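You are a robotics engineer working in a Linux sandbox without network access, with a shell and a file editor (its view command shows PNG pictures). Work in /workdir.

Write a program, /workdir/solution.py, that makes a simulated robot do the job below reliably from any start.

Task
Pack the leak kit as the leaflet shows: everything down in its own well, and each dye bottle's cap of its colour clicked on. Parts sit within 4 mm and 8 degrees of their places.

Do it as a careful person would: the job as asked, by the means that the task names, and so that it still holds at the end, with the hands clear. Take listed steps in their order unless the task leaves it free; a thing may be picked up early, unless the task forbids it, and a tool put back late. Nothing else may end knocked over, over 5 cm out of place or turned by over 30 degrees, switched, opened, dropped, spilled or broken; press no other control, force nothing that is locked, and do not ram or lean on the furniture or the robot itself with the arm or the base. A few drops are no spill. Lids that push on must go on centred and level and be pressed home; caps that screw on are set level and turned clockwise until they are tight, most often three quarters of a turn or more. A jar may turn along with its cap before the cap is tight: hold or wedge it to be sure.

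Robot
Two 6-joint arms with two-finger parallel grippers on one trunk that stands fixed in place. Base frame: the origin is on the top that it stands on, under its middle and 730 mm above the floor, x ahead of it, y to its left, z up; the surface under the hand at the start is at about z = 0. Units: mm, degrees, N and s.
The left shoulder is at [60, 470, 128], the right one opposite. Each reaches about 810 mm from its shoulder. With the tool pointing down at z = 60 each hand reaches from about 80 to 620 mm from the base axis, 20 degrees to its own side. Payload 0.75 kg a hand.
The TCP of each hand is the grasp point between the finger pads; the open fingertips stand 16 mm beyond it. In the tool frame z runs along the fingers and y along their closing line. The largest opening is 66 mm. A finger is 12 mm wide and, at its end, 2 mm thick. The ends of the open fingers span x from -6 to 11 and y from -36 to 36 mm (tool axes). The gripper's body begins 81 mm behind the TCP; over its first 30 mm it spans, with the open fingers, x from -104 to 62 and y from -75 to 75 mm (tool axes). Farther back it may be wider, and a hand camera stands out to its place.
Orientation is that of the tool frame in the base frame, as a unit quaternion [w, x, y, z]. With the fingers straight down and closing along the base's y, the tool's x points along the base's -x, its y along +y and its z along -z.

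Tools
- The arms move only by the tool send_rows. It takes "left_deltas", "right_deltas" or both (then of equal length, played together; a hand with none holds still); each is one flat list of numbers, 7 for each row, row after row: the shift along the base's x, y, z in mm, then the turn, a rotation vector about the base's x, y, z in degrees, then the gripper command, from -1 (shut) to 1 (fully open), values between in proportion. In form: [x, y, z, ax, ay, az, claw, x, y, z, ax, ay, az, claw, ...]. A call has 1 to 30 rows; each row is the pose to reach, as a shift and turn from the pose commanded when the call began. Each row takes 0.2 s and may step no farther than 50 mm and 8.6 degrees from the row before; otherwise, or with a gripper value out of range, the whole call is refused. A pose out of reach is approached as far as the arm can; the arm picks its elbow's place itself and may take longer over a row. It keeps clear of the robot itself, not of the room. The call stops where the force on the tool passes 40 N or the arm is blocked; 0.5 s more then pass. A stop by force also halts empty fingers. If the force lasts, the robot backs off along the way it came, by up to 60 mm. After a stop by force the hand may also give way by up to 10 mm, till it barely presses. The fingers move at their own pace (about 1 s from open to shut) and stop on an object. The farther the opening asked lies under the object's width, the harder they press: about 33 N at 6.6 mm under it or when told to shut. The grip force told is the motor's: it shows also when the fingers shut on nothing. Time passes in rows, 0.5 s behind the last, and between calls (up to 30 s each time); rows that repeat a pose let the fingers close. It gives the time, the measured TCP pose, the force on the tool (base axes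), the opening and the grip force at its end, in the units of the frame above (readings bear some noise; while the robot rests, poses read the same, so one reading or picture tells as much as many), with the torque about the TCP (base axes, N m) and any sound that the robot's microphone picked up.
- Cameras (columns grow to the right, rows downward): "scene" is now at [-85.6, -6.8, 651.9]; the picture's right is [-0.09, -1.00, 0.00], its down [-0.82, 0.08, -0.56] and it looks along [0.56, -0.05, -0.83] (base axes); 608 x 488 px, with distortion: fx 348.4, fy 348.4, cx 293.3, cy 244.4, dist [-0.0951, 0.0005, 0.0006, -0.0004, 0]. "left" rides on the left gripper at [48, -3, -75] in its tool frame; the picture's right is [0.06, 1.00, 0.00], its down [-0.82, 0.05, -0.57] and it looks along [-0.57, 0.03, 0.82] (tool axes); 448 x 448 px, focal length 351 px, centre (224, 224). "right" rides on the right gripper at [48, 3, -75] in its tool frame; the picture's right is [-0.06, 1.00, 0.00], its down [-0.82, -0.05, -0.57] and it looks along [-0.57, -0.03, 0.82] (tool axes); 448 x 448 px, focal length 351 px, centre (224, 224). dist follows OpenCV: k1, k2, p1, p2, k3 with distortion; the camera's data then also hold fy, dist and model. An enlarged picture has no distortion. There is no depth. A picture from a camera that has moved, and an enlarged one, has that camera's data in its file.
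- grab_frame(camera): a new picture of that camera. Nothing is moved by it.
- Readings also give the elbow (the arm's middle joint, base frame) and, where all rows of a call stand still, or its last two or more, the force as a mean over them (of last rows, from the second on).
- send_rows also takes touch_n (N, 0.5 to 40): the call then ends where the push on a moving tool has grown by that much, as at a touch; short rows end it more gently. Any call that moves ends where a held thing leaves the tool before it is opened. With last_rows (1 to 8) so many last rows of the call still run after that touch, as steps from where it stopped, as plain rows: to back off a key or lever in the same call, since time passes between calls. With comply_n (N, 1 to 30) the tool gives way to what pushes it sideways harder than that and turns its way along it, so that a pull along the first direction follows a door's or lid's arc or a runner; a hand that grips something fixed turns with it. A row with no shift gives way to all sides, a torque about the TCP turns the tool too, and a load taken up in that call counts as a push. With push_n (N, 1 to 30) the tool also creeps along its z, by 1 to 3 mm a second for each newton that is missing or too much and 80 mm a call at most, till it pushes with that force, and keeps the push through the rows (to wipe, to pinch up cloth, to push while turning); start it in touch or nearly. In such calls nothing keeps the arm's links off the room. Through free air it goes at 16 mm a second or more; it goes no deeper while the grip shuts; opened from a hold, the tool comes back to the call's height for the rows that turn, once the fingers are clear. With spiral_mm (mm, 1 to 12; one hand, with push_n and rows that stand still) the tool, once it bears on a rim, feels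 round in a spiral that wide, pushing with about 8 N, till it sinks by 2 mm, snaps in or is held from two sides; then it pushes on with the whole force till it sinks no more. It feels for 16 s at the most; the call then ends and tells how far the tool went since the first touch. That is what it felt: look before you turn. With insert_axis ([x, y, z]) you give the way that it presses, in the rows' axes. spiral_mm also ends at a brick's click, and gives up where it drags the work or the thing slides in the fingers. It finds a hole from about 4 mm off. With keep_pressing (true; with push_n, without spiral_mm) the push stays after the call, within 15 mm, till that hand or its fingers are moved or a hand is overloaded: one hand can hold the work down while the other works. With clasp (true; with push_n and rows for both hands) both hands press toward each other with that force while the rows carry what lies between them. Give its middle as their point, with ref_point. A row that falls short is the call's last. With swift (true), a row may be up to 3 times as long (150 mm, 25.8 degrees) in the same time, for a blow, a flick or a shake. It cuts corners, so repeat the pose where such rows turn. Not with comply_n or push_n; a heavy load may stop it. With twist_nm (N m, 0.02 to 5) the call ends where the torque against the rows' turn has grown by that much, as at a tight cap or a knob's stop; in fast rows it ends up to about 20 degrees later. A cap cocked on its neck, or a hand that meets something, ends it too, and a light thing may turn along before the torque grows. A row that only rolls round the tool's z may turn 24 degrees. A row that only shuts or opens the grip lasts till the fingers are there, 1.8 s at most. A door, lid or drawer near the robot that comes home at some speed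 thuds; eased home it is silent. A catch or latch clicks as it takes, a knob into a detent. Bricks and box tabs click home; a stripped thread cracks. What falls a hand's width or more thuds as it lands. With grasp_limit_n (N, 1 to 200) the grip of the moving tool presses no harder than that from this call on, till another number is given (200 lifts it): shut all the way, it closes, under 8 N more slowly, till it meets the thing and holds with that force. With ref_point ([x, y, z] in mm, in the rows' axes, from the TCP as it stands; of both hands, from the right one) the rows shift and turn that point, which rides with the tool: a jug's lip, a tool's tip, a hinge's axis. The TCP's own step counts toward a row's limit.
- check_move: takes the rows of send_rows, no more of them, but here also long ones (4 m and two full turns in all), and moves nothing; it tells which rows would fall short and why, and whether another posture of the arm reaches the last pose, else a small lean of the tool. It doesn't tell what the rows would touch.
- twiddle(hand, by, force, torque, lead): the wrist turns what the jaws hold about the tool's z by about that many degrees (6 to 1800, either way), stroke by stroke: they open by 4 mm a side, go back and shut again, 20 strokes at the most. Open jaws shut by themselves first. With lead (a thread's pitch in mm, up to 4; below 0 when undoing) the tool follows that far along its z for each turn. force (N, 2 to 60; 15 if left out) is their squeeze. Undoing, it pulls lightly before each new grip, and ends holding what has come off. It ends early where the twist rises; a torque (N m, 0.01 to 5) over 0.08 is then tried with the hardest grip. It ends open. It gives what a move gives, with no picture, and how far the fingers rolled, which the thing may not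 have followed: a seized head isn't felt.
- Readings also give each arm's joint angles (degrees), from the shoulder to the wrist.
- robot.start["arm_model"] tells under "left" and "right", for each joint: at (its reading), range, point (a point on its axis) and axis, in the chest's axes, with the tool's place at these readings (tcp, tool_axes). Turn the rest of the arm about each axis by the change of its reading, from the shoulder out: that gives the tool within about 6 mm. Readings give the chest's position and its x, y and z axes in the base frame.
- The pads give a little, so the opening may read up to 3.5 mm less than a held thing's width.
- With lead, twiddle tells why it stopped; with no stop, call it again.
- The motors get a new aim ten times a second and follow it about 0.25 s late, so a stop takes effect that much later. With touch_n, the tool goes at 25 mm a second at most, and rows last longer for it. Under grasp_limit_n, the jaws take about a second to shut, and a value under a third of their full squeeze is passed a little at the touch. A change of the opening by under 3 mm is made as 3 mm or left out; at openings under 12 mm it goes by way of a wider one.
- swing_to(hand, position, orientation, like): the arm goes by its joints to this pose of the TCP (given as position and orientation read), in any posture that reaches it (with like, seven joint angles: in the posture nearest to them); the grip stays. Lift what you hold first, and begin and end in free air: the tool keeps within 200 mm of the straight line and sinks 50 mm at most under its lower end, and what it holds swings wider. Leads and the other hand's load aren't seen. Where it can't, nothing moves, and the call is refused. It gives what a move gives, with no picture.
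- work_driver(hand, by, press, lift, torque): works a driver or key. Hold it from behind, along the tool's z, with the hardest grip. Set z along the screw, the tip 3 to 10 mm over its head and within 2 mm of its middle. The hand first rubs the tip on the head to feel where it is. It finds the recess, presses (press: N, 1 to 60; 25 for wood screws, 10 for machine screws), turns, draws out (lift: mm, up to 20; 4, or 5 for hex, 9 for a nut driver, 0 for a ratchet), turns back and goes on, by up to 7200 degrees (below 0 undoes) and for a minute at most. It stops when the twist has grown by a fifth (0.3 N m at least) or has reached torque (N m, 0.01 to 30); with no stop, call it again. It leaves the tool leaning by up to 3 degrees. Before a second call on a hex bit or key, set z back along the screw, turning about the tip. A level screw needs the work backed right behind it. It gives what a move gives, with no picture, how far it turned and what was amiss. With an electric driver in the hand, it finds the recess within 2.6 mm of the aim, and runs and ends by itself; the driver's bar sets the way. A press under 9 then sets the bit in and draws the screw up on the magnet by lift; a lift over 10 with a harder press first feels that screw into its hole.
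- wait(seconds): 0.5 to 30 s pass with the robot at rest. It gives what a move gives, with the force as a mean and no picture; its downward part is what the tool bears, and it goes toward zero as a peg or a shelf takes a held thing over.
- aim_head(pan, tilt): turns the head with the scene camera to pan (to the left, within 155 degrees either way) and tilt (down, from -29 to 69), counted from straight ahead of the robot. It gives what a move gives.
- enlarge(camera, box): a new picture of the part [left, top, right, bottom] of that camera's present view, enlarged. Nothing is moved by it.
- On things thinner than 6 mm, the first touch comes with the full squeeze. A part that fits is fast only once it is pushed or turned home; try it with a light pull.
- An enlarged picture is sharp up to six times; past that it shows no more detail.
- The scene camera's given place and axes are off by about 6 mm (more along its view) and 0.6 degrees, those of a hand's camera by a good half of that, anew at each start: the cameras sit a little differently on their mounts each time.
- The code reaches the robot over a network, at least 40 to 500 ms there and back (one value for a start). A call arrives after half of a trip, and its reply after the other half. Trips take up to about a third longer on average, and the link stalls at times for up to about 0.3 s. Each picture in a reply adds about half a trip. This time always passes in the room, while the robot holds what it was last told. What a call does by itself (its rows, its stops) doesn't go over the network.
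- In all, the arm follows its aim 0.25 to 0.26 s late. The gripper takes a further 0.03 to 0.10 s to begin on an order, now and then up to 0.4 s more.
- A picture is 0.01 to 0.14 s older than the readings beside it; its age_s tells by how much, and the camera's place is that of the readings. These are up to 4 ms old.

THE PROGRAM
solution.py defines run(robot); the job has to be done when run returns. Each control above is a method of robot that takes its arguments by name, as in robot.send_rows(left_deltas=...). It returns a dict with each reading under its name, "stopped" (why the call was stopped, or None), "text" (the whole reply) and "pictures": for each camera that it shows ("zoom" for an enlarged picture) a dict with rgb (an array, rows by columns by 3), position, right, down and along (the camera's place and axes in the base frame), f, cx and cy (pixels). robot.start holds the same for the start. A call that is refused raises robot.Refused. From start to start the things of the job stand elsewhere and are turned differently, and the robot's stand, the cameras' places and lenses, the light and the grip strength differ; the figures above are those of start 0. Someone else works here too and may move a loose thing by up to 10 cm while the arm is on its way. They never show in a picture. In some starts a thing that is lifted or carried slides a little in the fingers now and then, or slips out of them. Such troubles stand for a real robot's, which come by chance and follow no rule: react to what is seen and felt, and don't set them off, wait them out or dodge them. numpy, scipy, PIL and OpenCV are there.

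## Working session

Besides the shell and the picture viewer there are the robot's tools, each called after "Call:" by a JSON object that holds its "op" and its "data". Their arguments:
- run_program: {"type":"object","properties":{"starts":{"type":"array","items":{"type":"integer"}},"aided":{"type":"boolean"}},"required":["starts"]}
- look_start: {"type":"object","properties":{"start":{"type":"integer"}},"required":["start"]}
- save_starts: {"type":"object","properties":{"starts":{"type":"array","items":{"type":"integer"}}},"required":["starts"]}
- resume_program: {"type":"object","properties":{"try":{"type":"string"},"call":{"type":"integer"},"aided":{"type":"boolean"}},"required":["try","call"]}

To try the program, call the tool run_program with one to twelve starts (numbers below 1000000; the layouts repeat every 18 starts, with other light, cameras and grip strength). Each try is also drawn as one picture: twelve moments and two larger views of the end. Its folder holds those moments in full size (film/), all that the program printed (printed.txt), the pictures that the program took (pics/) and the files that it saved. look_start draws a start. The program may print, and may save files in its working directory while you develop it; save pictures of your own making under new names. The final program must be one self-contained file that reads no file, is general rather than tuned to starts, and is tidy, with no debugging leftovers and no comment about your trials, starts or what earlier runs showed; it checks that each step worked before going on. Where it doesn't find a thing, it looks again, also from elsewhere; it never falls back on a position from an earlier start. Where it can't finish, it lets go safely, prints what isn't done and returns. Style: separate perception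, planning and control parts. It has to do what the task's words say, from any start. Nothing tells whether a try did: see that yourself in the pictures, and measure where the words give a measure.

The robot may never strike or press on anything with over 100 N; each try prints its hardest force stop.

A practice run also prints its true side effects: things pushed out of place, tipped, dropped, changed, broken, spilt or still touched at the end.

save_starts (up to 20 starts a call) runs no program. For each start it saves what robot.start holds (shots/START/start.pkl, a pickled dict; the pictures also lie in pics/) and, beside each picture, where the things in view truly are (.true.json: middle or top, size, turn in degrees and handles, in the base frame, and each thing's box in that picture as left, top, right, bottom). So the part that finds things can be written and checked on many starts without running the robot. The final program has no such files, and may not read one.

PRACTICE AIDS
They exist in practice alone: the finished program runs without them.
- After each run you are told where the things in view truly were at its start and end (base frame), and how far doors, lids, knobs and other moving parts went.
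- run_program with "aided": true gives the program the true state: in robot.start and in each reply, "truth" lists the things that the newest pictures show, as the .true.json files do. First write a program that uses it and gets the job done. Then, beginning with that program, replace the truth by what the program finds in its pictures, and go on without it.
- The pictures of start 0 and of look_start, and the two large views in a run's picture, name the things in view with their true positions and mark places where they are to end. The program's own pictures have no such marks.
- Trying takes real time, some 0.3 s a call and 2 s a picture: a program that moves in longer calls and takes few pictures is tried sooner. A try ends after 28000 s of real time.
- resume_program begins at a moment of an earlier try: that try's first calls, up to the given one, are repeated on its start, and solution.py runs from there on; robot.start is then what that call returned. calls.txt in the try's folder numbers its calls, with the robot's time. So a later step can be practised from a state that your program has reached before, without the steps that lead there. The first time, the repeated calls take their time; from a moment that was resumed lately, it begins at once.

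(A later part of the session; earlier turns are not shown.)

```bash
cd /workdir && cat src/c_kit.py dev/hooks.py
```

```text
# ======================================================================================
# The kit: the gripper, the case with its wells, the parts and the ways to hold them
# ======================================================================================

class Gripper:
    """The gripper's build, in the tool frame."""

    FULL_OPENING = 66.
    TIP = np.array([2.5, 0, 15.5])
    SECTIONS = np.array([  # a finger at a level z: from x to x, and its inner and outer face beyond half the opening
        [15.5, -3, 8.5, 0, 2], [9, -5, 10.3, .6, 5], [1, -8, 12.3, 1.3, 9], [-9, -12, 15, 2.2, 13.5],
        [-20, -16, 18, 3.2, 18.5], [-32, -20, 22, 4.3, 24], [-46, -26, 28, 5.5, 29], [-62, -23, 25, 6, 30]])
    BALLS = np.array(  # rail, cameras, motor and wrist as (x, y, z, radius with a margin)
        [[x, y, z, 8] for x in (-18, 20) for y in np.linspace(-72, 72, 7) for z in (-81, -97)]
        + [[52, 0, -84, 18], [-12, 0, -118, 32], [0, 0, -160, 44], [0, 0, -200, 48]]
        + [[x, y, z, 20] for x, z in ((-76, -122), (-100, -113)) for y in (-9, 9)], float)

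    @classmethod
    def fingers(cls, opening):
        """Points on the fingers' edges, for one opening or an array of them."""
        z, x0, x1, inner, outer = cls.SECTIONS.T
        one = np.vstack([np.c_[x, y, z] for x in (x0, x1) for y in (inner, outer)] + [np.c_[(x0 + x1) / 2, outer, z]])
        one = one + np.multiply.outer(np.asarray(opening) / 2, Y)[..., None, :]
        return np.concatenate([one, one * (1, -1, 1)], -2)

    @classmethod
    def shape(cls, opening):
        """What the fingers may hide from a camera."""
        def ring(section, side):
            z, x0, x1, inner, outer = section + [.7, -1.2, 1.2, -.4, 1.5]
            return [(x, side * (opening / 2 + y), z) for x, y in ((x0, inner), (x1, inner), (x1, outer), (x0, outer))]
        levels = cls.SECTIONS[[0, 5, 6, 7]]
        return Shape([Prism(ring(a, side), ring(b, side), 'finger', spacing=30)
                      for side in (1, -1) for a, b in zip(levels, levels[1:])])


FOAM_TOP, MAT_TOP = 42., 12.
MAT_SPAN = np.array([[-128., -420], [232, 420]])
WELLS = {
    'widest bung': Well(-61.5, -117, 27, 16), 'wide bung': Well(-61.5, -51, 22, 16), 'narrow bung': Well(-61.5, 5, 18, 16),
    'narrowest bung': Well(-61.5, 53, 14.5, 16), 'bell': Well(-61.5, 115, 24, 14),
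    'green bottle': Well(3.5, -125, 15, 20, 'green'), 'red bottle': Well(3.5, -75, 15, 20, 'red'),
    'blue bottle': Well(3.5, -25, 15, 20, 'blue'), 'gauge': Well(3.5, 33, 27, 13), 'stem': Well(3.5, 65.4, (8.4, 20), 13),
    'pack': Well(3.5, 123, (22, 15), 15.6), 'torch': Well(63.5, -85, (13.1, 53.6), 10.7),
    'long rod': Well(50.5, 70, (8.1, 67.3), 5.7), 'short rod': Well(80.5, 70, (8.1, 45.3), 5.7)}
CRADLE_X, CRADLE_TOP, CRADLES = 172, 7, {'torch': (-140, 39, 12), 'long rod': (15, 49.5, 7), 'short rod': (170, 33, 7)}
FOAM = Foam((98.3, 155), list(WELLS.values()), (17.05, 21.25))


def case_shape():
    """The case, from the middle of its foam's top."""
    (a, b), wall, heights = FOAM.half, 3.9, (MAT_TOP - FOAM_TOP, 3.9)
    sides = [((a, a + wall), (-b - wall, b + wall)), ((-a, a), (b, b + wall))]
    return Shape([FOAM] + [block(xs, ys, heights, 'orange', spin(2, turn), 6) for xs, ys in sides for turn in (0, 180)])


def fixture_shapes():
    """The mat, the table, the stops round the case and the cradles of the rods and the torch, in the case's frame."""
    floor, mat = pose(-FOAM_TOP * Z), pose((MAT_TOP - FOAM_TOP) * Z)
    stops = [((102.5, 112), (126, 156)), ((102.5, 112), (-156, -126)), ((-15, 15), (159, 169))]
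    shapes = [Shape([block(*MAT_SPAN.T, (0, MAT_TOP), 'mat', floor, 8)]),
              Shape([block((-900, MAT_SPAN[1, 0]), (-900, 900), (-30, 0), 'table', floor, 200)]),
              Shape([block(xs, ys, (0, 9), 'stop', mat @ spin(2, turn)) for xs, ys in stops for turn in (0, 180)])]
    for y, span, r in CRADLES.values():
        pieces = [((-r - 4.5, r + 4.5), (0, CRADLE_TOP))] + [((x, x + 4), (CRADLE_TOP, r + 10)) for x in (r + .5, -r - 4.5)]
        shapes.append(Shape([block(xs, (-4, 4), zs, 'wood', mat @ pose([CRADLE_X, y + end, 0]))
                             for xs, zs in pieces for end in (-span, span)]))
    return shapes


def leaflet_shape():
    """The leaflet on its stand, from the middle of the stand's underside; it faces along x."""
    board = block((-4, 0), (-210, 210), (0, 300), 'white', pose([96, 0, 5]) @ spin(1, -30), 8)
    struts = [Prism(*[[(-84, y + d, 4), (90, y + d, 4), (-29, y + d, 213)] for d in (-2, 2)], 'card', spacing=8)
              for y in (-126, 126)]
    return Shape([block((-96.5, 96.5), (-210, 210), (0, 4), 'card', spacing=8), board] + struts)


class Grasps:
    """Ways to hold a part: the tool's poses in the part's frame, the widths between the fingers, and their costs."""

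    def __init__(self, poses, widths, costs):
        self.poses, self.widths, self.costs = poses, widths, costs
        self.openings, self.releases = (np.minimum(widths + spare, Gripper.FULL_OPENING) for spare in (11, 8))

    def __getitem__(self, index):
        return Grasps(self.poses[index], self.widths[index], self.costs[index])


def pinch(spot, width, azimuths, pitches, bites, cost=0., frame=np.eye(3)):
    """Grasps that close on a spot of a part: along the y axis of a frame turned by each azimuth round its z, the
    tool coming down that z and then pitched round the closing line; bite is how far the tips pass the spot."""
    azimuth, pitch, bite = (a.ravel() for a in np.meshgrid(azimuths, pitches, bites))
    poses = pose(spot, frame @ about(2, azimuth) @ about(1, pitch) @ DOWN) @ pose(np.outer(bite, Z) - Gripper.TIP)
    return poses, np.full(len(bite), float(width)), cost + .5 * (max(bites) - bite)


class Part:
    """A loose part, built round the z axis of its frame.

    rests: its poses on a level ground, the usual one first, and so many of them steady; spins: the turns that change
    nothing about it; seat: its pose when packed, in the frame of the case or (a cap) of its bottle; depth: how far it
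    goes in there; play: how far off it still goes in; drop: how far above its seat it may be let go; squeeze: the
    grip's force.
    """

    def __init__(self, name, solids, rests, spins, pinches, seat, depth, play, drop, squeeze, steady=1, usual=1,
                 homes=(), drab=False, winged=False, pushes=(3, 4), bottle=None):
        self.name, self.shape, self.spins, self.pose = name, Shape(solids), spins, None
        self.seat, self.depth, self.play, self.drop, self.squeeze = seat, depth, play, drop, squeeze
        self.winged, self.pushes, self.bottle = winged, pushes, bottle
        rims = np.vstack([solid.creases[0] for solid in solids])
        self.skin = rims[np.unique(np.round(rims / 7), axis=0, return_index=True)[1]]
        self.middle = self.shape.middle * Z
        self.rests = [pose(turn=turn) @ pose(-self.middle) for turn in rests]
        self.rests = [shifted(rest, -apply(rest, rims)[:, 2].min() * Z) for rest in self.rests]
        self.steady, self.usual, self.homes, self.drab, self.packed = self.rests[:steady], usual, homes, drab, False
        self.grasps = self.fitting(Grasps(*(np.concatenate(column) for column in zip(*pinches))))

    def fitting(self, grasps):
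        touching = apply(grasps.poses, Gripper.fingers(grasps.widths + 1))
        return grasps[self.shape.distance(touching.reshape(-1, 3), 1).reshape(len(touching), -1).min(1) > 0]

    def skewed_grasps(self):
        """The grasps, and the same turned a little about the fingertips."""
        skews = np.array([(x, 0, z) for x in pitches(20) for z in pitches(24, 12)], float)
        tip = pose(Gripper.TIP - 4 * Z)
        poses = self.grasps.poses[:, None] @ tip @ pose(turn=rot(skews)) @ inverse(tip)
        sizes = np.linalg.norm(skews, axis=1)
        widths = (self.grasps.widths[:, None] + 11 * np.sin(np.radians(sizes))) / np.cos(np.radians(sizes))
        grasps = Grasps(poses.reshape(-1, 4, 4), widths.ravel(), (self.grasps.costs[:, None] + sizes / 5).ravel())
        return self.fitting(grasps[grasps.widths < Gripper.FULL_OPENING - 6])

    def squashed(self, hold, share):
        """The shape when the fingers press it to a share of its width; hold is its pose in the tool frame."""
        warp = inverse(hold) @ np.diag([1, share, 1, 1]) @ hold
        return Shape([Squashed(solid, warp) for solid in self.shape.solids])

    @property
    def round(self):
        return len(self.spins) > 2

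    def headings(self, rest, step):
        """The turns about the vertical that make a difference to the part when it rests so."""
        upright = abs(rest[2, 2]) > .99
        return np.arange(0, 360 / len(self.spins) - 1 if upright else 360, step)

    def centre(self):
        return apply(self.pose, [self.middle])[0]

    def nearest(self, T, like):
        """Of the poses that come to the same as T, the one nearest to another pose."""
        if self.round:
            return pose(T[:3, 3], swing(like[:3, 2], T[:3, 2]) @ like[:3, :3])
        return max(T @ self.spins, key=lambda same: np.trace(same[:3, :3].T @ like[:3, :3]))


UPRIGHT, LYING = np.eye(3), about(1, 90)
ROUND, HALF_TURN, NO_TURN = (spin(2, np.arange(0, 360, step)) for step in (15, 180, 360))
HALF_CIRCLE, CIRCLE = np.arange(0, 180, 15), np.arange(0, 360, 15)


def pitches(most, step=10):
    return np.arange(-most, most + 1, step)


def seat_in(name, turn=np.eye(3), offset=(0, 0, 0)):
    well = WELLS[name]
    depth = well.depth + 2.1  # the cut goes on a little into the yellow layer
    return pose(np.r_[well.centre, -depth] + offset, turn), depth


def bung(name, radius, wing):
    plate = radius - 1.5
    solids = lathe([(plate - 4, 0, ''), (plate - 4, 2.4, 'rubber'), (plate, 2.4, ''), (plate, 5.7, 'yellow'),
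                    (radius, 7.7, 'rubber'), (radius, 22, 'rubber'), (plate, 24, 'rubber'), (plate, 27.3, 'yellow'),
                    (8.5, 27.3, ''), (8.5, 41, 'yellow'), (4.95, 41, ''), (4.95, 50, 'steel')])
    solids.append(Pebble((wing, 4, 7.3), 2.5, 'yellow', pose(40.9 * Z)))
    pinches = [pinch(37 * Z, 17, [0], pitches(130), [6]),
               pinch(18 * Z, 2 * radius, HALF_CIRCLE, pitches(120, 15), [4], 2.5)]
    rests = [UPRIGHT] + [LYING @ about(2, roll) for roll in (0, 45, 90, 135)]
    return Part(name, solids, rests, HALF_TURN, pinches, *seat_in(name, about(2, 90)), 2.3, 0, 14, winged=True, pushes=(6, 10, 10, 14))


def bell():
    solids = lathe([(20, 0, ''), (23, 4.5, 'grey'), (23, 19.6, 'grey'), (8.9, 34.5, 'grey'), (7.9, 34.5, ''), (7.9, 52.3, 'brass')])
    pinches = [pinch(44 * Z, 15.9, [0], pitches(130), [7]), pinch(16 * Z, 46, [0], pitches(120), [4], 4)]
    return Part('bell', solids, [UPRIGHT, LYING, about(1, 122)], ROUND, pinches, *seat_in('bell'), 2.3, 6, 25, drab=True)


def gauge():
    marks = [(-135, -3, 18, .5, 22)] + [(-135 - 54 * k, 17.5, 21.5, .38, 21.4) for k in range(1, 6)]
    solids = lathe([(22, 0, ''), (22, 4, 'zinc'), (24.7, 4, ''), (24.7, 20, 'zinc')])
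    solids += [Cup(25.75, 20, 25.2, 'zinc', 23.15, 21.3, 'dial'), block((20, 38), (-6.55, 6.55), (3.7, 16.8), 'brass'),
               Cone(6.1, 38, 6.1, 49.5, 'brass', pose(10.3 * Z, LYING))]
    solids += [block((r0, r1), (-half, half), (21.3, top), 'rubber', spin(2, turn), 1.5) for turn, r0, r1, half, top in marks]
    pinches = [pinch(19.5 * Z, 51.2, np.r_[pitches(45, 15), 180 + pitches(45, 15)], pitches(120), [5.5])]
    rests = [UPRIGHT, about(0, 90), about(0, -90), about(1, -90), about(0, 180)]
    return Part('gauge', solids, rests, NO_TURN, pinches, *seat_in('gauge', about(2, 90)), 1.5, 6, 30, drab=True)


def pack():
    pinches = [pinch(27 * Z, 28, [90], pitches(130), [9]), pinch(27 * Z, 42, [0], pitches(130), [9], .5)]
    solids = [block((-13.85, 13.85), (-20.7, 20.7), zs, paint) for zs, paint in (((0, 35.9), 'carton'), ((35.9, 36), 'white'))]
    return Part('pack', solids, [UPRIGHT, LYING, about(0, 90)], HALF_TURN, pinches, *seat_in('pack', about(2, 90)), 1, 6, 7, drab=True)


def stick(name, profile, squeeze):
    """A rod or the torch."""
    radius, half = max(p[0] for p in profile), profile[-1][1]
    pinches = [pinch(off * Z, 2 * radius, [0], np.r_[90 + pitches(70), -90 + pitches(70)], [4, 7], abs(off) / 8)
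               for off in half * np.array([-.4, -.2, 0, .2, .4])]
    along, cradle = about(0, -90), (CRADLE_X, CRADLES[name][0], MAT_TOP - FOAM_TOP + CRADLE_TOP + radius)
    return Part(name, lathe(profile), [LYING], ROUND, pinches, *seat_in(name, along, radius * Z), 1.2, 9, squeeze,
                homes=[pose(cradle, along)])


def rod(name, half):
    ends = [-half, -.715 * half - 5.85, -.715 * half + 5.85, .715 * half - 5.85, .715 * half + 5.85, half]
    return stick(name, [(7.05, z, 'steel' if k % 2 else 'brass') for k, z in enumerate(ends)], 30)


def bottle(colour):
    solids = lathe([(12.7, 0, ''), (14.1, 1.3, colour), (14.1, 26, colour), (14.1, 45.5, 'white'), (14.1, 50.3, colour),
                    (8.45, 56.3, colour), (4.9, 56.3, ''), (4.9, 69.4, 'white'), (2.35, 72, 'white')])
    pinches = [pinch(40 * Z, 28.2, [0], pitches(140), [9])]
    return Part(colour + ' bottle', solids, [UPRIGHT, LYING], ROUND, pinches, *seat_in(colour + ' bottle'), 1.8, 6, 15, usual=2)


def cap(colour, its_bottle):
    solids = lathe([(9.7, 2, ''), (9.7, 21.5, colour), (7.2, 24, colour)]) + [
        Cup(9.7, -2, 0, colour, 6, -1.9, colour + ' bore', spin(0, 180))]
    pinches = [pinch(13 * Z, 19.4, [0], pitches(170), [4, 6.5]), pinch(12 * Z, 24, [0], [0], [4, 6.5], 2, about(0, 90)),
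               pinch(12 * Z, 24, [0], [0], [4, 6.5], 2, about(0, -90))]
    return Part(colour + ' cap', solids, [LYING, UPRIGHT, about(0, 180)], ROUND, pinches, pose(56.3 * Z), 15.7, 1.8, 0, 30, steady=2,
                pushes=(6, 12, 18, 24, 30), bottle=its_bottle)


def kit():
    """The parts, grouped by the steps of the leaflet."""
    bottles = {colour: bottle(colour) for colour in ('blue', 'red', 'green')}
    torch = stick('torch', [(10.7, -52, ''), (11.95, -50.7, 'purple'), (11.95, 50.7, 'purple'), (10.7, 52, 'purple')], 25)
    return [[bung('widest bung', 26, 18.75), bung('wide bung', 21, 18.75), bung('narrow bung', 17, 18.75),
             bung('narrowest bung', 13.5, 15.3)], [pack(), gauge(), bell()], [rod('long rod', 66), rod('short rod', 44), torch],
            list(bottles.values()), [cap(colour, b) for colour, b in bottles.items()]]


class World:
    """Where everything is believed to be."""

    def __init__(self):
        self.steps = kit()
        self.parts = [part for step in self.steps for part in step]
        self.case_shape, self.fixtures, self.leaflet_shape = case_shape(), fixture_shapes(), leaflet_shape()
        self.case = self.leaflet = None

    def bodies(self, *left_out):
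        """The shapes with their poses."""
        fixed = [(shape, self.case) for shape in [self.case_shape] + self.fixtures] + [(self.leaflet_shape, self.leaflet)]
        return [(shape, T) for shape, T in fixed + [(part.shape, part.pose) for part in self.parts]
                if T is not None and not any(shape is other for other in left_out)]

    def level(self, xy):
        """The height of the foam, the mat or the table at these places."""
        local = (np.asarray(xy) - self.case[:2, 3]) @ self.case[:2, :2]
        on_mat = ((local > MAT_SPAN[0]) & (local < MAT_SPAN[1])).all(-1)
        return np.where((np.abs(local) < FOAM.half + 4).all(-1), FOAM_TOP, MAT_TOP * on_mat)

    def seat(self, part):
        return (part.bottle.pose if part.bottle else self.case) @ part.seat

    def offset(self, part):
        """The shift of a part's middle from its seat, and its turn."""
        return difference(part.pose @ pose(part.middle), part.nearest(self.seat(part), part.pose) @ pose(part.middle))

    def seated(self, part):
        offset = self.offset(part)
        return np.linalg.norm(offset[:2]) < 3 and offset[2] < 2 and np.linalg.norm(offset[3:]) < 6

    def missing(self):
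        return [part for part in self.parts if part.pose is None]

    def ground(self, everywhere):
        """A fine grid of the places where a part may be: round the case, or also in it and far off."""
        local = grid(range(-330 if everywhere else -230, 234, 4), range(-560, 561, 4)).reshape(-1, 2)
        places = apply(self.case, np.insert(local[everywhere | (np.abs(local) > FOAM.half + 10).any(1)], 2, 0, 1))
        places[:, 2] = self.level(places[:, :2])
        return places[(np.abs(apply(inverse(self.leaflet), places)[:, :2]) > self.leaflet_shape.high[:2] + 3).any(1)]


# ---------------- dev hooks ----------------
import sys,signal,pickle,time,os,traceback,functools
np.set_printoptions(precision=1,suppress=True,linewidth=250)
_L=None; _S=dict(t=0,n=0,calls=0,truth=None); _MOVES=[]
def _log(*a):
    print('%4.0f #%d'%(_S['t'],_S['calls']),*[('%.2f'%x if isinstance(x,float) else x) for x in a],file=_L,flush=True)
def _bark(*a): raise SystemExit('watchdog')
def _draw(fit,tag):
    _S['n']+=1; im=fit.views[0].rgb[...,::-1].copy()
    if fit.expected and len(fit.contours):
        c=fit.contours[0]
        for p,g in zip(c.project(fit.pose)[0],fit.good): cv2.circle(im,tuple(np.round(p*8).astype(int).tolist()),8,(0,255,0) if g else (255,0,255),-1,cv2.LINE_AA,3)
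    cv2.putText(im,'%d %s %.2f'%(_S['n'],tag,fit.quality),(3,14),0,.5,(255,255,255),1,cv2.LINE_AA)
    v=fit.views[0]; W=_S['world']; names={id(p.shape):p.name for p in W.parts}; names[id(W.case_shape)]='case'; names[id(W.leaflet_shape)]='leaflet'; names.update({id(f):k for k,f in enumerate(W.fixtures)})
    pickle.dump(dict(tag=tag,png=cv2.imencode('.png',v.rgb)[1],f=v.f,centre=v.centre,place=v.place,shape=names.get(id(fit.shape)) or fit.shape._name,squash=getattr(fit.shape,'_squash',None),pose=fit.pose,pivot=fit.pivot,args=fit._args,truth=_S['truth'],case=W.case,
        around=[(names.get(id(s),getattr(s,'_opening',None)),T) for s,T in fit.around]),open('f%04d.pkl'%_S['n'],'wb'))
    cv2.imwrite('d%04d.jpg'%_S['n'],im,[1,80]); return 'd%d q%.2f/%d'%(_S['n'],fit.quality,fit.expected)
class _Robot:
    def __init__(s,r): s.r=r; s.start=r.start; s.Refused=r.Refused
    def __getattr__(s,k):
        def f(**a):
            out=getattr(s.r,k)(**a); _S['calls']+=1; _S['t']=out.get('time_s',_S['t'])
            if out.get('stopped'): _log('STOPPED',out['stopped'])
            for line in out['text'].split('\n'):
                if any(w in line.lower() for w in('sound','click','thud','heard')) and k!='enlarge': _log('SOUND',line[:200])
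            if k=='grab_frame': _S['pic']=out['pictures'][a['camera']]
            if out.get('truth'): _S['truth']=out['truth']
            return out
        return f
def _wrap(cls,name,after=None,before=None):
    old=getattr(cls,name)
    @functools.wraps(old)
    def new(s,*a,**k):
        t=time.process_time(); pre=before(s,*a,**k) if before else None
        r=old(s,*a,**k); _S['dt']=time.process_time()-t
        if after: after(s,r,pre,*a,**k)
        return r
    setattr(cls,name,new)
def _true(part):
    ts=[t for t in _S['truth'] or [] if t['name'].split()[-1]==part.name.split()[-1]]
    if not ts or part.pose is None: return ''
    t=min(ts,key=lambda t:np.linalg.norm(t['centre']-part.centre())); return 'TRUE %s tilt %s yaw %s'%(np.array(t['centre'])-apply(part.pose,[part.shape.middle])[0],t['tilt'],t['yaw'])
_wrap(World,'__init__',lambda s,*a:_S.update(world=s))
_wrap(Fit,'__init__',lambda s,r,_,views,shape,guess,around,spread,reach=4.,*a,**k:setattr(s,'_args',(guess,spread,reach)))
_gs=Gripper.shape.__func__
def _gshape(c,o): r=_gs(c,o); r._opening=float(o); return r
Gripper.shape=classmethod(_gshape)
_sq=Part.squashed
def _squashed(s,hold,share): r=_sq(s,hold,share); r._name=s.name; r._squash=(hold,share); return r
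Part.squashed=_squashed
_old_best=best_fit
def best_fit(view,part,guess,around,spread,reach):
    f=_old_best(view,part,guess,around,spread,reach); _log('   fit',part.name,_draw(f,part.name),difference(f.pose@pose(part.middle),part.nearest(guess,f.pose)@pose(part.middle))); return f
_wrap(Hand,'see_case',lambda s,f,_,v,p,d:_log('   case',_draw(f,'case'),difference(f.pose@pose(f.pivot),s.world.case@pose(f.pivot))))
_wrap(Hand,'see_held',lambda s,f,_,v,sp,r:_log('   held',_draw(f,'held'),difference(inverse(s.arm.tool())@f.pose@pose(f.pivot),s.hold@pose(f.pivot)),'w',s.arm.width(),'sq' if hasattr(f.shape,'_squash') else ''))
def _drift(s,*a):
    d=np.array(_S['pic']['position'])-(s.read_pose()@s.kin.mount)[:3,3]
    if np.abs(d).max()>2.5: _log('DRIFT',d)
_wrap(Arm,'look',_drift)
def _miss(s,g,p): return difference(g@pose(p),s.kin.tool(s.kin.heaved(s.joints(),-s.height(g,p),p))@pose(p))
_wrap(Arm,'line_up',lambda s,r,n,g,p,*a:_log('   line',n[1][[0,1,3,4,5]],'->',_miss(s,g,p)[[0,1,3,4,5]],'h%.0f'%s.height(g,p),_S['calls']-n[0]),lambda s,g,p,*a:(_S['calls'],_miss(s,g,p)))
_wrap(Arm,'lower',lambda s,r,n,g,p,*a:_log('   lower',difference(s.tool()@pose(p),g@pose(p)),_S['calls']-n),lambda s,*a:_S['calls'])
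_wrap(Arm,'sink',lambda s,r,n,g,p,*a:_log('   sink',difference(s.tool()@pose(p),g@pose(p))))
_wrap(Arm,'press',lambda s,r,T,f,p:_log('   press',f,difference(s.tool()@pose(p),T@pose(p))),lambda s,*a:s.tool())
def _blocked(s,r,_,*a):
    if not r:
        _log('BLOCKED',s.part.name,_true(s.part)); _S['blk']=_S.get('blk',0)+1
        if _S['blk']>globals().get('_BLK',14): raise SystemExit('too many blocks')
_wrap(Hand,'insert',_blocked)
_wrap(Hand,'calibrate',lambda s,r,_,*a:_log('calibrated',s.arm.name,len(s.kin.sightings),s.kin.errors))
_wrap(Hand,'take',lambda s,r,_,p,*a:_log('  taken',r,_true(p)),lambda s,p,T,g:_log('TAKE',p.name,s.arm.name,p.centre(),'tilt %.0f'%angle_between(T[:3,2],-Z),'w',float(g.widths),'q',s.kin.solve(T)[0]))
_wrap(Hand,'set_down',None,lambda s,m:_log('SET',s.part.name,'final' if m.final else m.target[:3,3],'cost',float(m.cost),'tilt %.0f'%angle_between(m.tool[:3,2],-Z),'lift %.1f'%(m.tool@s.hold-m.target)[2,3],'q',s.kin.solve(m.tool)[0]))
_wrap(Arm,'play',lambda s,r,pre,aims,**k:_MOVES.append(dict(h=s.name,call=_S['calls'],q0=pre[0],a0=pre[1],q=s.joints(),a=s.aim,n=len(aims),way=s.way)),lambda s,*a,**k:(s.joints(),s.aim))
_wrap(Arm,'grip',lambda s,r,_,o,*a:_log('   grip',float(o),'->',s.width(),s.value('grip_force')))
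_wrap(Space,'route',lambda s,r,_,*a,**k:_log('   route',None if r is None else float(r[1].min()),_S['dt']) if r is None or r[1].min()<5 or _S['dt']>1.5 else 0)
_wrap(Planner,'first_move',lambda s,r,_,p:_log('   plan',p.name,r is not None,_S['dt']) if _S['dt']>1.5 or r is None else 0)
_wrap(Finder,'review',lambda s,r,_,*a:_log('GONE',[p.name for p in r]) if r else 0)
_wrap(Finder,'inventory',lambda s,r,_,*a:_log('FOUND',[(p.name,p.centre().round().tolist()) for p in r] if len(r)<8 else len(r),'missing',[p.name for p in s.world.missing()],_S['dt']))
_wrap(Packer,'deliver',lambda s,r,p,h:_log('PACKED' if p.packed else 'LEFT',p.name,None if p.pose is None else s.world.offset(p),_true(p)),lambda s,h:h.part)
_wrap(Finder,'follow_case',lambda s,r,c,*a:_log('CASE MOVED',difference(s.world.case,c)) if c is not s.world.case else 0,lambda s,*a:s.world.case)
def _init(s,*a):
    _log('SETBACK',*a); Exception.__init__(s,*a); _S['set']=_S.get('set',0)+1
    if _S['set']>globals().get('_MOST',8): raise SystemExit('too many setbacks')
Setback.__init__=_init
_run=run
def run(robot):
    global _L
    _L=open('log.txt','w'); signal.signal(signal.SIGALRM,_bark); signal.alarm(_WATCH); t=time.time()
    try: (_main if '_main' in globals() else _run)(_Robot(robot))
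    except BaseException: traceback.print_exc(file=_L); print(traceback.format_exc()[-300:] if not isinstance(sys.exc_info()[1],SystemExit) else sys.exc_info()[1])
    finally: pickle.dump(_MOVES,open('moves.pkl','wb')); _log('END real %.0f cpu %.0f'%(time.time()-t,time.process_time())); signal.alarm(0)
```

```bash
cd /workdir && cat src/d_wsearch.py src/e_kin.py
```

```text
# ======================================================================================
# Perception: searching pictures for the case, the leaflet and the parts
# ======================================================================================

PLAIN = [PAINT[name] for name in ('mat', 'foam', 'table')]


class Survey:
    """A view at half its size, with how well the known bodies explain each of its pixels."""

    def __init__(self, view, bodies, small_things=True):
        self.view, self.small_things, (width, height) = view, small_things, view.size // 2
        self.pixels = 2 * grid(range(width), range(height)) + .5
        self.rays = view.rays(self.pixels).reshape(-1, 3)
        self.depth, self.paint, _ = (a.reshape(height, width) for a in cast(bodies, view.eye, self.rays))
        small = cv2.resize(view.rgb[:2 * height, :2 * width], (int(width), int(height)), interpolation=cv2.INTER_AREA)
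        self.tones, plain = tones(small), np.isin(self.paint, PLAIN)
        self.misfits, self.known = {}, np.where(self.paint == PAINT['unknown'], 3, 6).astype(np.float32)
        if small_things:
            span = np.clip(30 * view.f / np.median(np.minimum(self.depth, 1000)), 8, 100)
            usual = tones(cv2.medianBlur(small, 2 * int(span) + 1))
            self.known = np.minimum(self.known, (((self.tones - usual) / np.float32([.05, .07, .11])) ** 2).sum(-1))
        plain = plain if (self.paint == PAINT['mat']).mean() < .03 else self.paint == PAINT['mat']
        if plain.any():
            self.tones -= np.median(self.tones[plain] - PAINT_TONES[self.paint[plain]], 0)
        self.explain(self.paint)
        self.known[self.paint == PAINT['finger']] = 0

    def misfit(self, paint):
        """How unlike a paint each pixel is; shade and glare make a colour paler, but keep its hue."""
        if paint not in self.misfits:
            tone = PAINT_TONES[paint]
            strength, hue = np.linalg.norm(tone[:2]), unit(tone[:2])
            axes = np.array([np.r_[hue, 0] / (.12 + .25 * strength), np.r_[-hue[1], hue[0], 0] / (.06 + .08 * strength), Z / .27])
            axes *= 2 if paint in PLAIN else 1
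            self.misfits[paint] = np.minimum((((self.tones - tone) @ axes.T.astype(np.float32)) ** 2).sum(-1), 9)
        return self.misfits[paint]

    def explain(self, paints):
        for paint in np.unique(paints[paints >= 0]):
            near = cv2.dilate((paints == paint).astype(np.uint8), np.ones((3, 3), np.uint8)) > 0
            self.known[near] = np.minimum(self.known, self.misfit(paint))[near]

    def add(self, shape, T):
        """Takes one more body as known, with all that lies within its outline."""
        depth, paint, _ = (a.reshape(self.depth.shape) for a in cast([(shape, T)], self.view.eye, self.rays))
        inside = depth < self.depth
        self.explain(np.where(inside, paint, -1))
        self.known[inside], self.depth[inside] = 0, depth[inside]

    def unexplained(self, points, size):
        """Whether anything that is not yet known shows at these points, or within size of them."""
        pixels = self.view.project(points)
        span = int(size * self.view.f / np.median(np.linalg.norm(points - self.view.eye, axis=1)) / 2) + 1
        u, v = np.clip(pixels / 2, 0, self.view.size // 2 - 1).astype(int).T
        return self.view.shows(pixels, 8) & (cv2.blur(self.known, (span, span))[v, u] >= 1.2 * self.small_things - 1e-3)

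    def sweep(self, shape, T, shifts):
        """How much better the pixels are explained with the shape at T moved by each of the shifts, less what stays
        unexplained round its outline."""
        view, middles = self.view, apply(T, [shape.middle])[0] + shifts
        far = ((middles - view.eye) @ view.place[:3, 2:3]).astype(np.float32)
        size = np.sort(shape.high - shape.low)
        steps = np.arange(-1.3 * shape.reach, 1.3 * shape.reach, np.sqrt(size[1] * size[2]) / 11) * 1.2 * view.f / far.mean()
        offsets = grid(steps, steps).reshape(-1, 2).astype(np.float32)
        depth, paints, which = cast([(shape, shifted(T, shifts.mean(0)))], view.eye,
                                    view.rays(view.project(middles.mean(0)) + offsets))
        inside = which == 0
        ring = cv2.dilate(inside.astype(np.uint8).reshape(len(steps), -1), np.ones((3, 3), np.uint8)).ravel() > inside
        centres = view.project(middles).astype(np.float32)

        def cells(mask):
            return tuple(np.clip((centres[:, k:k + 1] + far.mean() / far * offsets[mask, k]) / 2 + .25, 0,
                                 self.known.shape[1 - k] - 1).astype(np.int32) for k in (1, 0))

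        kinds, layer, counts = np.unique(paints[inside], return_inverse=True, return_counts=True)
        v, u = cells(inside)
        gains = np.array([self.known - self.misfit(paint) for paint in kinds])[layer, v, u]
        weights = counts[layer] ** -.5 / np.sqrt(counts).sum()
        if not self.small_things:
            return gains @ weights
        away = np.linalg.norm(middles - view.eye, axis=1)[:, None] + depth[inside] - np.linalg.norm(middles.mean(0) - view.eye)
        return (gains * (self.depth[v, u] > away - 12)) @ weights - .4 * self.known[cells(ring)].mean(1)


def likely_poses(surveys, shape, poses, places, count, apart):
    """The best (score, pose, view) triples for a shape at these poses moved to these places, some way apart."""
    found, middle = [], places + apply(poses[0], [shape.middle])[0] * Z
    nearest = np.argmin([survey.view.off_centre(middle) for survey in surveys], 0)
    for k, survey in enumerate(surveys):
        here = places[(nearest == k) & survey.unexplained(middle, shape.reach)]
        for T in poses if len(here) else ():
            scores = survey.sweep(shape, T, here)
            for _ in range(4):
                best = scores.argmax()
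                found.append((scores[best], shifted(T, here[best]), survey.view))
                scores[np.linalg.norm(here - here[best], axis=1) < apart] = -np.inf
    found.sort(key=lambda triple: -triple[0])
    kept = []
    for triple in found:
        near = [other for other in kept if np.linalg.norm(apply(other[1] - triple[1], [shape.middle])) < apart]
        if len(kept) < count and len(near) < 3 and all(np.abs(other[1] - triple[1])[:3, :3].max() > .3 for other in near):
            kept.append(triple)
    return kept


class Overview:
    """The scene camera, its pose set right by the case that stands level on the mat."""

    def __init__(self, robot):
        self.robot, self.fix = robot, np.eye(4)
        self.aim(0)

    def aim(self, pan):
        self.robot.aim_head(pan=float(pan), tilt=50.)
        self.whole = self.robot.grab_frame(camera='scene')['pictures']['scene']

    def look(self, centre, radius):
        """An enlarged view of what lies within radius of a point."""
        whole = View(self.whole)
        local = (np.asarray(centre) - whole.eye) @ whole.place[:3, :3]
        flat, (k1, k2) = local[:2] / local[2], self.whole['dist'][:2]
        half = np.minimum(radius / local[2] * whole.f * whole.size / whole.size[1], whole.size / 2 - 1)
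        middle = flat * (1 + k1 * (flat @ flat) + k2 * (flat @ flat) ** 2) * whole.f + whole.centre
        middle = np.clip(middle, half, whole.size - half)
        view = View(self.robot.enlarge(camera='scene', box=np.r_[middle - half, middle + half].tolist())['pictures']['zoom'])
        view.place = self.fix @ view.place
        return view


RESTING, ASKEW = np.array([6, 6, 1, 1, 1, 12.]), np.array([6, 6, 6, 12, 12, 12.])


def wing_pose(view, part, T, around):
    """A bung's pose, turned about its axis to where the outline of its wing agrees best with the view."""
    wing, around = Shape(part.shape.solids[-1:]), around + [(Shape(part.shape.solids[:-1]), T)]

    def agreement(turn):
        contour = Contour(view, wing, turn, around)
        if not len(contour.points):
            return 0
        pixels, normals, scale = contour.project(turn)
        strength = contour.strength(pixels, normals, np.array([-.7, 0, .7]) * np.median(scale)).max(1)
        return (np.minimum(strength, 1).sum() + 1.5) / (len(strength) + 10)

    return max(T @ spin(2, np.arange(0, 180, 4)), key=agreement)


def best_fit(view, part, guess, around, spread, reach):
    """Fits a part; a cap, much the same from both ends, is tried both ways round, and a bung's wing at all angles."""
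    guesses = [guess] + [guess @ turned(np.eye(4), about(0, 180), part.middle)] * (part.bottle is not None)
    fits = [Fit([view], part.shape, T, around, spread, reach) for T in guesses]
    if part.winged and reach > 3:
        fits.append(Fit([view], part.shape, wing_pose(view, part, fits[0].pose, around), around, spread, 2))
    return max(fits, key=lambda fit: fit.merit)


class Finder:
    """Keeps the world's poses in step with what the scene camera shows."""

    def __init__(self, world, overview):
        self.world, self.overview = world, overview

    def find_case(self):
        world, view = self.world, self.overview.look([460, 0, FOAM_TOP], 330)
        ground = [(world.fixtures[0], pose([460, y, FOAM_TOP])) for y in (-150, 150)]
        places = np.insert(grid(range(330, 620, 10), range(-250, 251, 10)).reshape(-1, 2), 2, FOAM_TOP, 1)
        guesses = likely_poses([Survey(view, ground, False)], world.case_shape, spin(2, np.arange(0, 360, 10)), places, 4, 40)
        fit = max((Fit([view], world.case_shape, T, ground, [12, 12, 8, .6, .6, 5], 20) for _, T, _ in guesses),
                  key=lambda fit: fit.quality)
        fit = Fit([view], world.case_shape, fit.pose, [(shape, fit.pose) for shape in world.fixtures], [8, 8, 8, .6, .6, 2], 3)
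        if fit.quality > .6:
            world.case = pose(np.r_[fit.pose[:2, 3], FOAM_TOP], about(2, heading(fit.pose[:3, 0])))
            self.overview.fix = world.case @ inverse(fit.pose) @ self.overview.fix
        return world.case is not None

    def find_leaflet(self):
        world, view = self.world, self.overview.look([200, 0, 80], 400)
        around, shape = world.bodies(world.leaflet_shape), world.leaflet_shape
        places = np.insert(grid(range(100, 300, 8), range(-240, 241, 8)).reshape(-1, 2), 2, 0, 1)
        guesses = likely_poses([Survey(view, around, False)], shape, spin(2, pitches(35, 5)), places, 8, 20)
        fit = max((Fit([view], shape, T, around, [15, 40, 1, .2, .2, 4], 40) for _, T, _ in guesses), key=lambda fit: fit.quality)
        if fit.quality > .7:
            world.leaflet = fit.pose
        return fit.quality > .7

    def panorama(self):
        return [self.overview.look(centre, 235) for centre in apply(self.world.case, [(0, y, -20) for y in (-300, 0, 300)])]

    def follow_case(self, view, arms):
        """If the case has been shoved, moves it in the world, and with it the mat and all that lies on them."""
        world = self.world
        fit = Fit([view], world.case_shape, world.case, world.bodies(world.case_shape) + arms, [6, 6, .1, .05, .05, 2], 10)
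        shove = difference(fit.pose, world.case)
        if fit.quality > .6 and fit.count > 150 and np.abs(shove * (1, 1, 0, 0, 0, 3)).max() > 1.2:
            moved = pose(world.case[:3, 3] + shove[:3] * (1, 1, 0), about(2, heading(fit.pose[:3, 0])))
            for part in world.parts:
                if part.pose is not None and world.level(part.centre()[:2]) > 0:
                    part.pose = moved @ inverse(world.case) @ part.pose
            world.case = moved

    def review(self, parts, arms):
        """Forgets those of these parts that are in plain view of the camera, but no longer where they were."""
        views, gone = self.panorama(), []
        self.follow_case(views[1], arms)
        for part in parts:
            view = min(views, key=lambda view: view.off_centre(part.centre()))
            fit = Fit([view], part.shape, part.pose, self.world.bodies(part.shape) + arms, [2, 2, 1.5, 2, 2, 4], 3)
            bare = len(Contour(view, part.shape, part.pose, []).points)
            if fit.quality < .33 and fit.expected > .5 * bare:
                gone.append(part)
        for part in gone:
            part.pose = None
        return gone

    def inventory(self, views, arms, thorough):
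        """Searches the views for the parts whose place isn't known: the surest finds first, to rule out their looks."""
        world = self.world
        surveys = [Survey(view, world.bodies(*[part.shape for part in world.parts]) + arms) for view in views]
        for part in world.parts:
            for survey in surveys if part.pose is not None else ():
                survey.add(part.shape, part.pose)
        found = []
        for least in (.68, .55, .42):
            for part in sorted(world.missing(), key=lambda part: part.drab):
                fit = self.search(part, surveys, arms, part.rests if thorough else part.rests[:part.usual], thorough, least)
                if fit:
                    part.pose, found = fit.pose, found + [part]
                    for survey in surveys:
                        survey.add(part.shape, part.pose)
        return found

    def search(self, part, surveys, arms, rests, thorough, least):
        """Looks for a part that rests in one of these ways; gives the best fit, if it is of the least quality."""
        world, around = self.world, self.world.bodies(part.shape) + arms
        for T in [world.case @ home for home in part.homes]:
            view = min((survey.view for survey in surveys), key=lambda view: view.off_centre(T[:3, 3]))
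            fit = Fit([view], part.shape, T, around, [1.5, 5, 1, 1, 1, 1.5], 6)
            if fit.quality > least - .2 and fit.count > 25:
                return fit
        guesses = []
        for rest in rests:
            poses = spin(2, part.headings(rest, 20)) @ rest
            guesses += likely_poses(surveys, part.shape, poses, world.ground(thorough), 6 if least > .6 else 12, 15)
        best, merit = None, 0
        for score, T, view in sorted(guesses, key=lambda triple: -triple[0])[:8 if least > .6 else 16]:
            for spread in [RESTING, ASKEW][:1 + thorough] if score > 0 and score / 8 + .9 > merit else ():
                fit = Fit([view], part.shape, T, around, spread, 8)
                if fit.quality > least and fit.count > 15 and fit.quality + score / 8 - .1 * (spread is ASKEW) > merit:
                    best, merit = fit, fit.quality + score / 8 - .1 * (spread is ASKEW)
        return best

    def inspect(self, part, arms):
        """Sharpens a part's pose in an enlarged view."""
        view = self.overview.look(part.centre(), 95)
        fit = best_fit(view, part, part.pose, self.world.bodies(part.shape) + arms, [3, 3, 1, 3, 3, 8], 4)
        if fit.quality > .45:
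            part.pose = fit.pose


# ======================================================================================
# Kinematics, and their calibration against what the hand's camera sees
# ======================================================================================

SHOULDER = np.eye(6)[1]


class Kinematics:
    """One arm: as its readings tell it (nominal), and as it truly stands (tool, camera).

    The true arm differs by an offset in each joint, and by the seats of the shoulder and of the camera. What is
    still wrong at the place where the hand works is taken up by fix.
    """

    LOW, HIGH = np.array([-100, -70, 21, -105, 14, -171]), np.array([100, 68.5, 150, 105, 122, 171])
    GIVE = np.array([1, 1, 3, 3, 2, 1.4])
    DOUBT = np.r_[np.full(6, 2.), 8, 8, 8, .6, .6, .6, 3.5, 3.5, 3.5, .4, .4, .4]
    FLANGE = np.array([[0, 0, 1], [0, 1, 0], [-1, 0, 0.]])

    def __init__(self, model, chest, mount):
        points = np.array(model['point']) + chest
        self.shoulder, self.side, self.mount = points[1], np.sign(points[1, 1]), mount
        upper = points[3] - points[1]
        self.upper, self.fore = np.linalg.norm(upper), np.linalg.norm(points[5] - points[3])
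        self.hand = np.linalg.norm(np.array(model['tcp']) + chest - points[5])
        self.crook = angle_between(upper, Z) * np.sign(upper[:2] @ (points[5] - points[3])[:2]) - model['at'][1]
        self.errors, self.covariance, self.sightings = np.zeros(18), np.diag(self.DOUBT ** 2), []
        self.fix = np.eye(4)

    def nominal(self, q):
        """The tool's pose, the elbow and the wrist."""
        q = np.asarray(q, float)
        waist = about(2, -self.side * q[..., 0])
        elbow = self.shoulder + (waist @ about(1, q[..., 1] + self.crook))[..., 2] * self.upper
        fore = waist @ about(1, q[..., 1] + q[..., 2] - 90)
        wrist = elbow + fore[..., 0] * self.fore
        turn = (fore @ about(0, -self.side * q[..., 3]) @ about(1, q[..., 4]) @ about(0, -self.side * q[..., 5])
                @ self.FLANGE)
        return pose(wrist + turn[..., 2] * self.hand, turn), elbow, wrist

    def stand(self, errors):
        return self.fix @ pose(self.shoulder) @ twist(errors[6:12]) @ pose(-self.shoulder)

    def tool(self, q, errors=None):
        errors = self.errors if errors is None else errors
        return self.stand(errors) @ self.nominal(q + errors[:6])[0]

    def limbs(self, q):
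        """The tool's pose, the elbow and the wrist as they truly stand, for an array of postures."""
        stand, (T, elbow, wrist) = self.stand(self.errors), self.nominal(q + self.errors[:6])
        return stand @ T, apply(stand, elbow), apply(stand, wrist)

    def lens(self, errors=None):
        """The camera's pose in the tool frame."""
        return self.mount @ twist((self.errors if errors is None else errors)[12:])

    def solve(self, T, leeway=0.):
        """The joint readings that put the tool at the poses T, and whether they are within the limits and a leeway."""
        T = inverse(self.stand(self.errors)) @ T
        wrist = T[..., :3, 3] - T[..., :3, 2] * self.hand - self.shoulder
        far, out = np.linalg.norm(wrist, axis=-1), np.hypot(wrist[..., 0], wrist[..., 1])
        cosine = (self.upper ** 2 + far ** 2 - self.fore ** 2) / (2 * self.upper * far)
        lean = np.arctan2(out, wrist[..., 2]) - np.arccos(np.clip(cosine, -1, 1))
        pitch = np.degrees(np.arctan2(self.upper * np.cos(lean) - wrist[..., 2], out - self.upper * np.sin(lean)))
        bearing, lift = np.degrees(np.arctan2(wrist[..., 1], wrist[..., 0])), np.degrees(lean) - self.crook
        m = np.swapaxes(about(2, bearing) @ about(1, pitch), -1, -2) @ T[..., :3, :3] @ self.FLANGE.T
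        rolls = -self.side * np.degrees([np.arctan2(m[..., 1, 0], -m[..., 2, 0]), np.arctan2(m[..., 0, 1], m[..., 0, 2])])
        q = np.stack([-self.side * bearing, lift, pitch + 90 - lift, rolls[0],
                      np.degrees(np.arccos(np.clip(m[..., 0, 0], -1, 1))), rolls[1]], -1) - self.errors[:6]
        return q, (cosine < 1) & ((q > self.LOW - leeway * self.GIVE) & (q < self.HIGH + leeway * self.GIVE)).all(-1)

    def heaved(self, q, rise, point=(0, 0, 0)):
        """The postures after the shoulder alone has raised a point of the tool."""
        out = np.linalg.norm((self.tool(q) @ pose(point))[..., :2, 3] - self.shoulder[:2], axis=-1)
        return q - np.multiply.outer(np.degrees(rise / out), SHOULDER)

    def parking(self):
        """A posture out of the way of the work and of the scene camera."""
        return self.solve(pose([300, self.side * 600, 240], about(2, self.side * 28) @ DOWN))[0]

    def jacobian(self, q, point=(0, 0, 0)):
        """Shift and turn of a point of the tool for a degree of each joint."""
        return difference(self.nominal(q + .01 * np.eye(6))[0] @ pose(point), self.nominal(q)[0] @ pose(point)).T / .01

    def doubt(self, q, point):
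        """The covariance of the shift and turn by which things at a point are seen wrong from a posture."""
        lever = pose(apply(inverse(self.tool(q) @ self.lens()), [point])[0])
        poses = np.array([self.tool(q, errors) @ self.lens(errors) @ lever for errors in self.errors + .01 * np.eye(19, 18)])
        slope = difference(poses[:-1], poses[-1]).T / .01
        return slope @ self.covariance @ slope.T + np.diag([.8, .8, .8, .2, .2, .2]) ** 2

    def learn(self, q, seen, about_point, covariance):
        """Refits the errors, given one more true camera pose with the covariance of its shift and turn about a point."""
        floor = np.diag([.3, .3, .3, .08, .08, .08]) ** 2
        lever = pose(apply(inverse(seen), [about_point])[0])
        self.sightings.append((q, seen @ lever, lever, np.linalg.cholesky(np.linalg.inv(covariance + floor)).T))
        joints, targets, levers, weights = (np.array(a) for a in zip(*self.sightings))

        def misfit(errors):
            return (weights @ difference(self.tool(joints, errors) @ self.lens(errors) @ levers, targets)[..., None])[..., 0]

        trust = np.ones(len(joints))
        for _ in range(4):
            now = misfit(self.errors)
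            slope = np.stack([(misfit(self.errors + .01 * e) - now) / .01 for e in np.eye(18)], -1)
            normal = np.einsum('n,nki,nkj->ij', trust, slope, slope) + np.diag(self.DOUBT ** -2)
            pull = np.einsum('n,nki,nk->i', trust, slope, now) + self.errors / self.DOUBT ** 2
            self.errors = self.errors - np.linalg.solve(normal, pull)
            trust = 1 / (1 + (misfit(self.errors) ** 2).sum(1) / 40)
        self.covariance = np.linalg.inv(normal)
```

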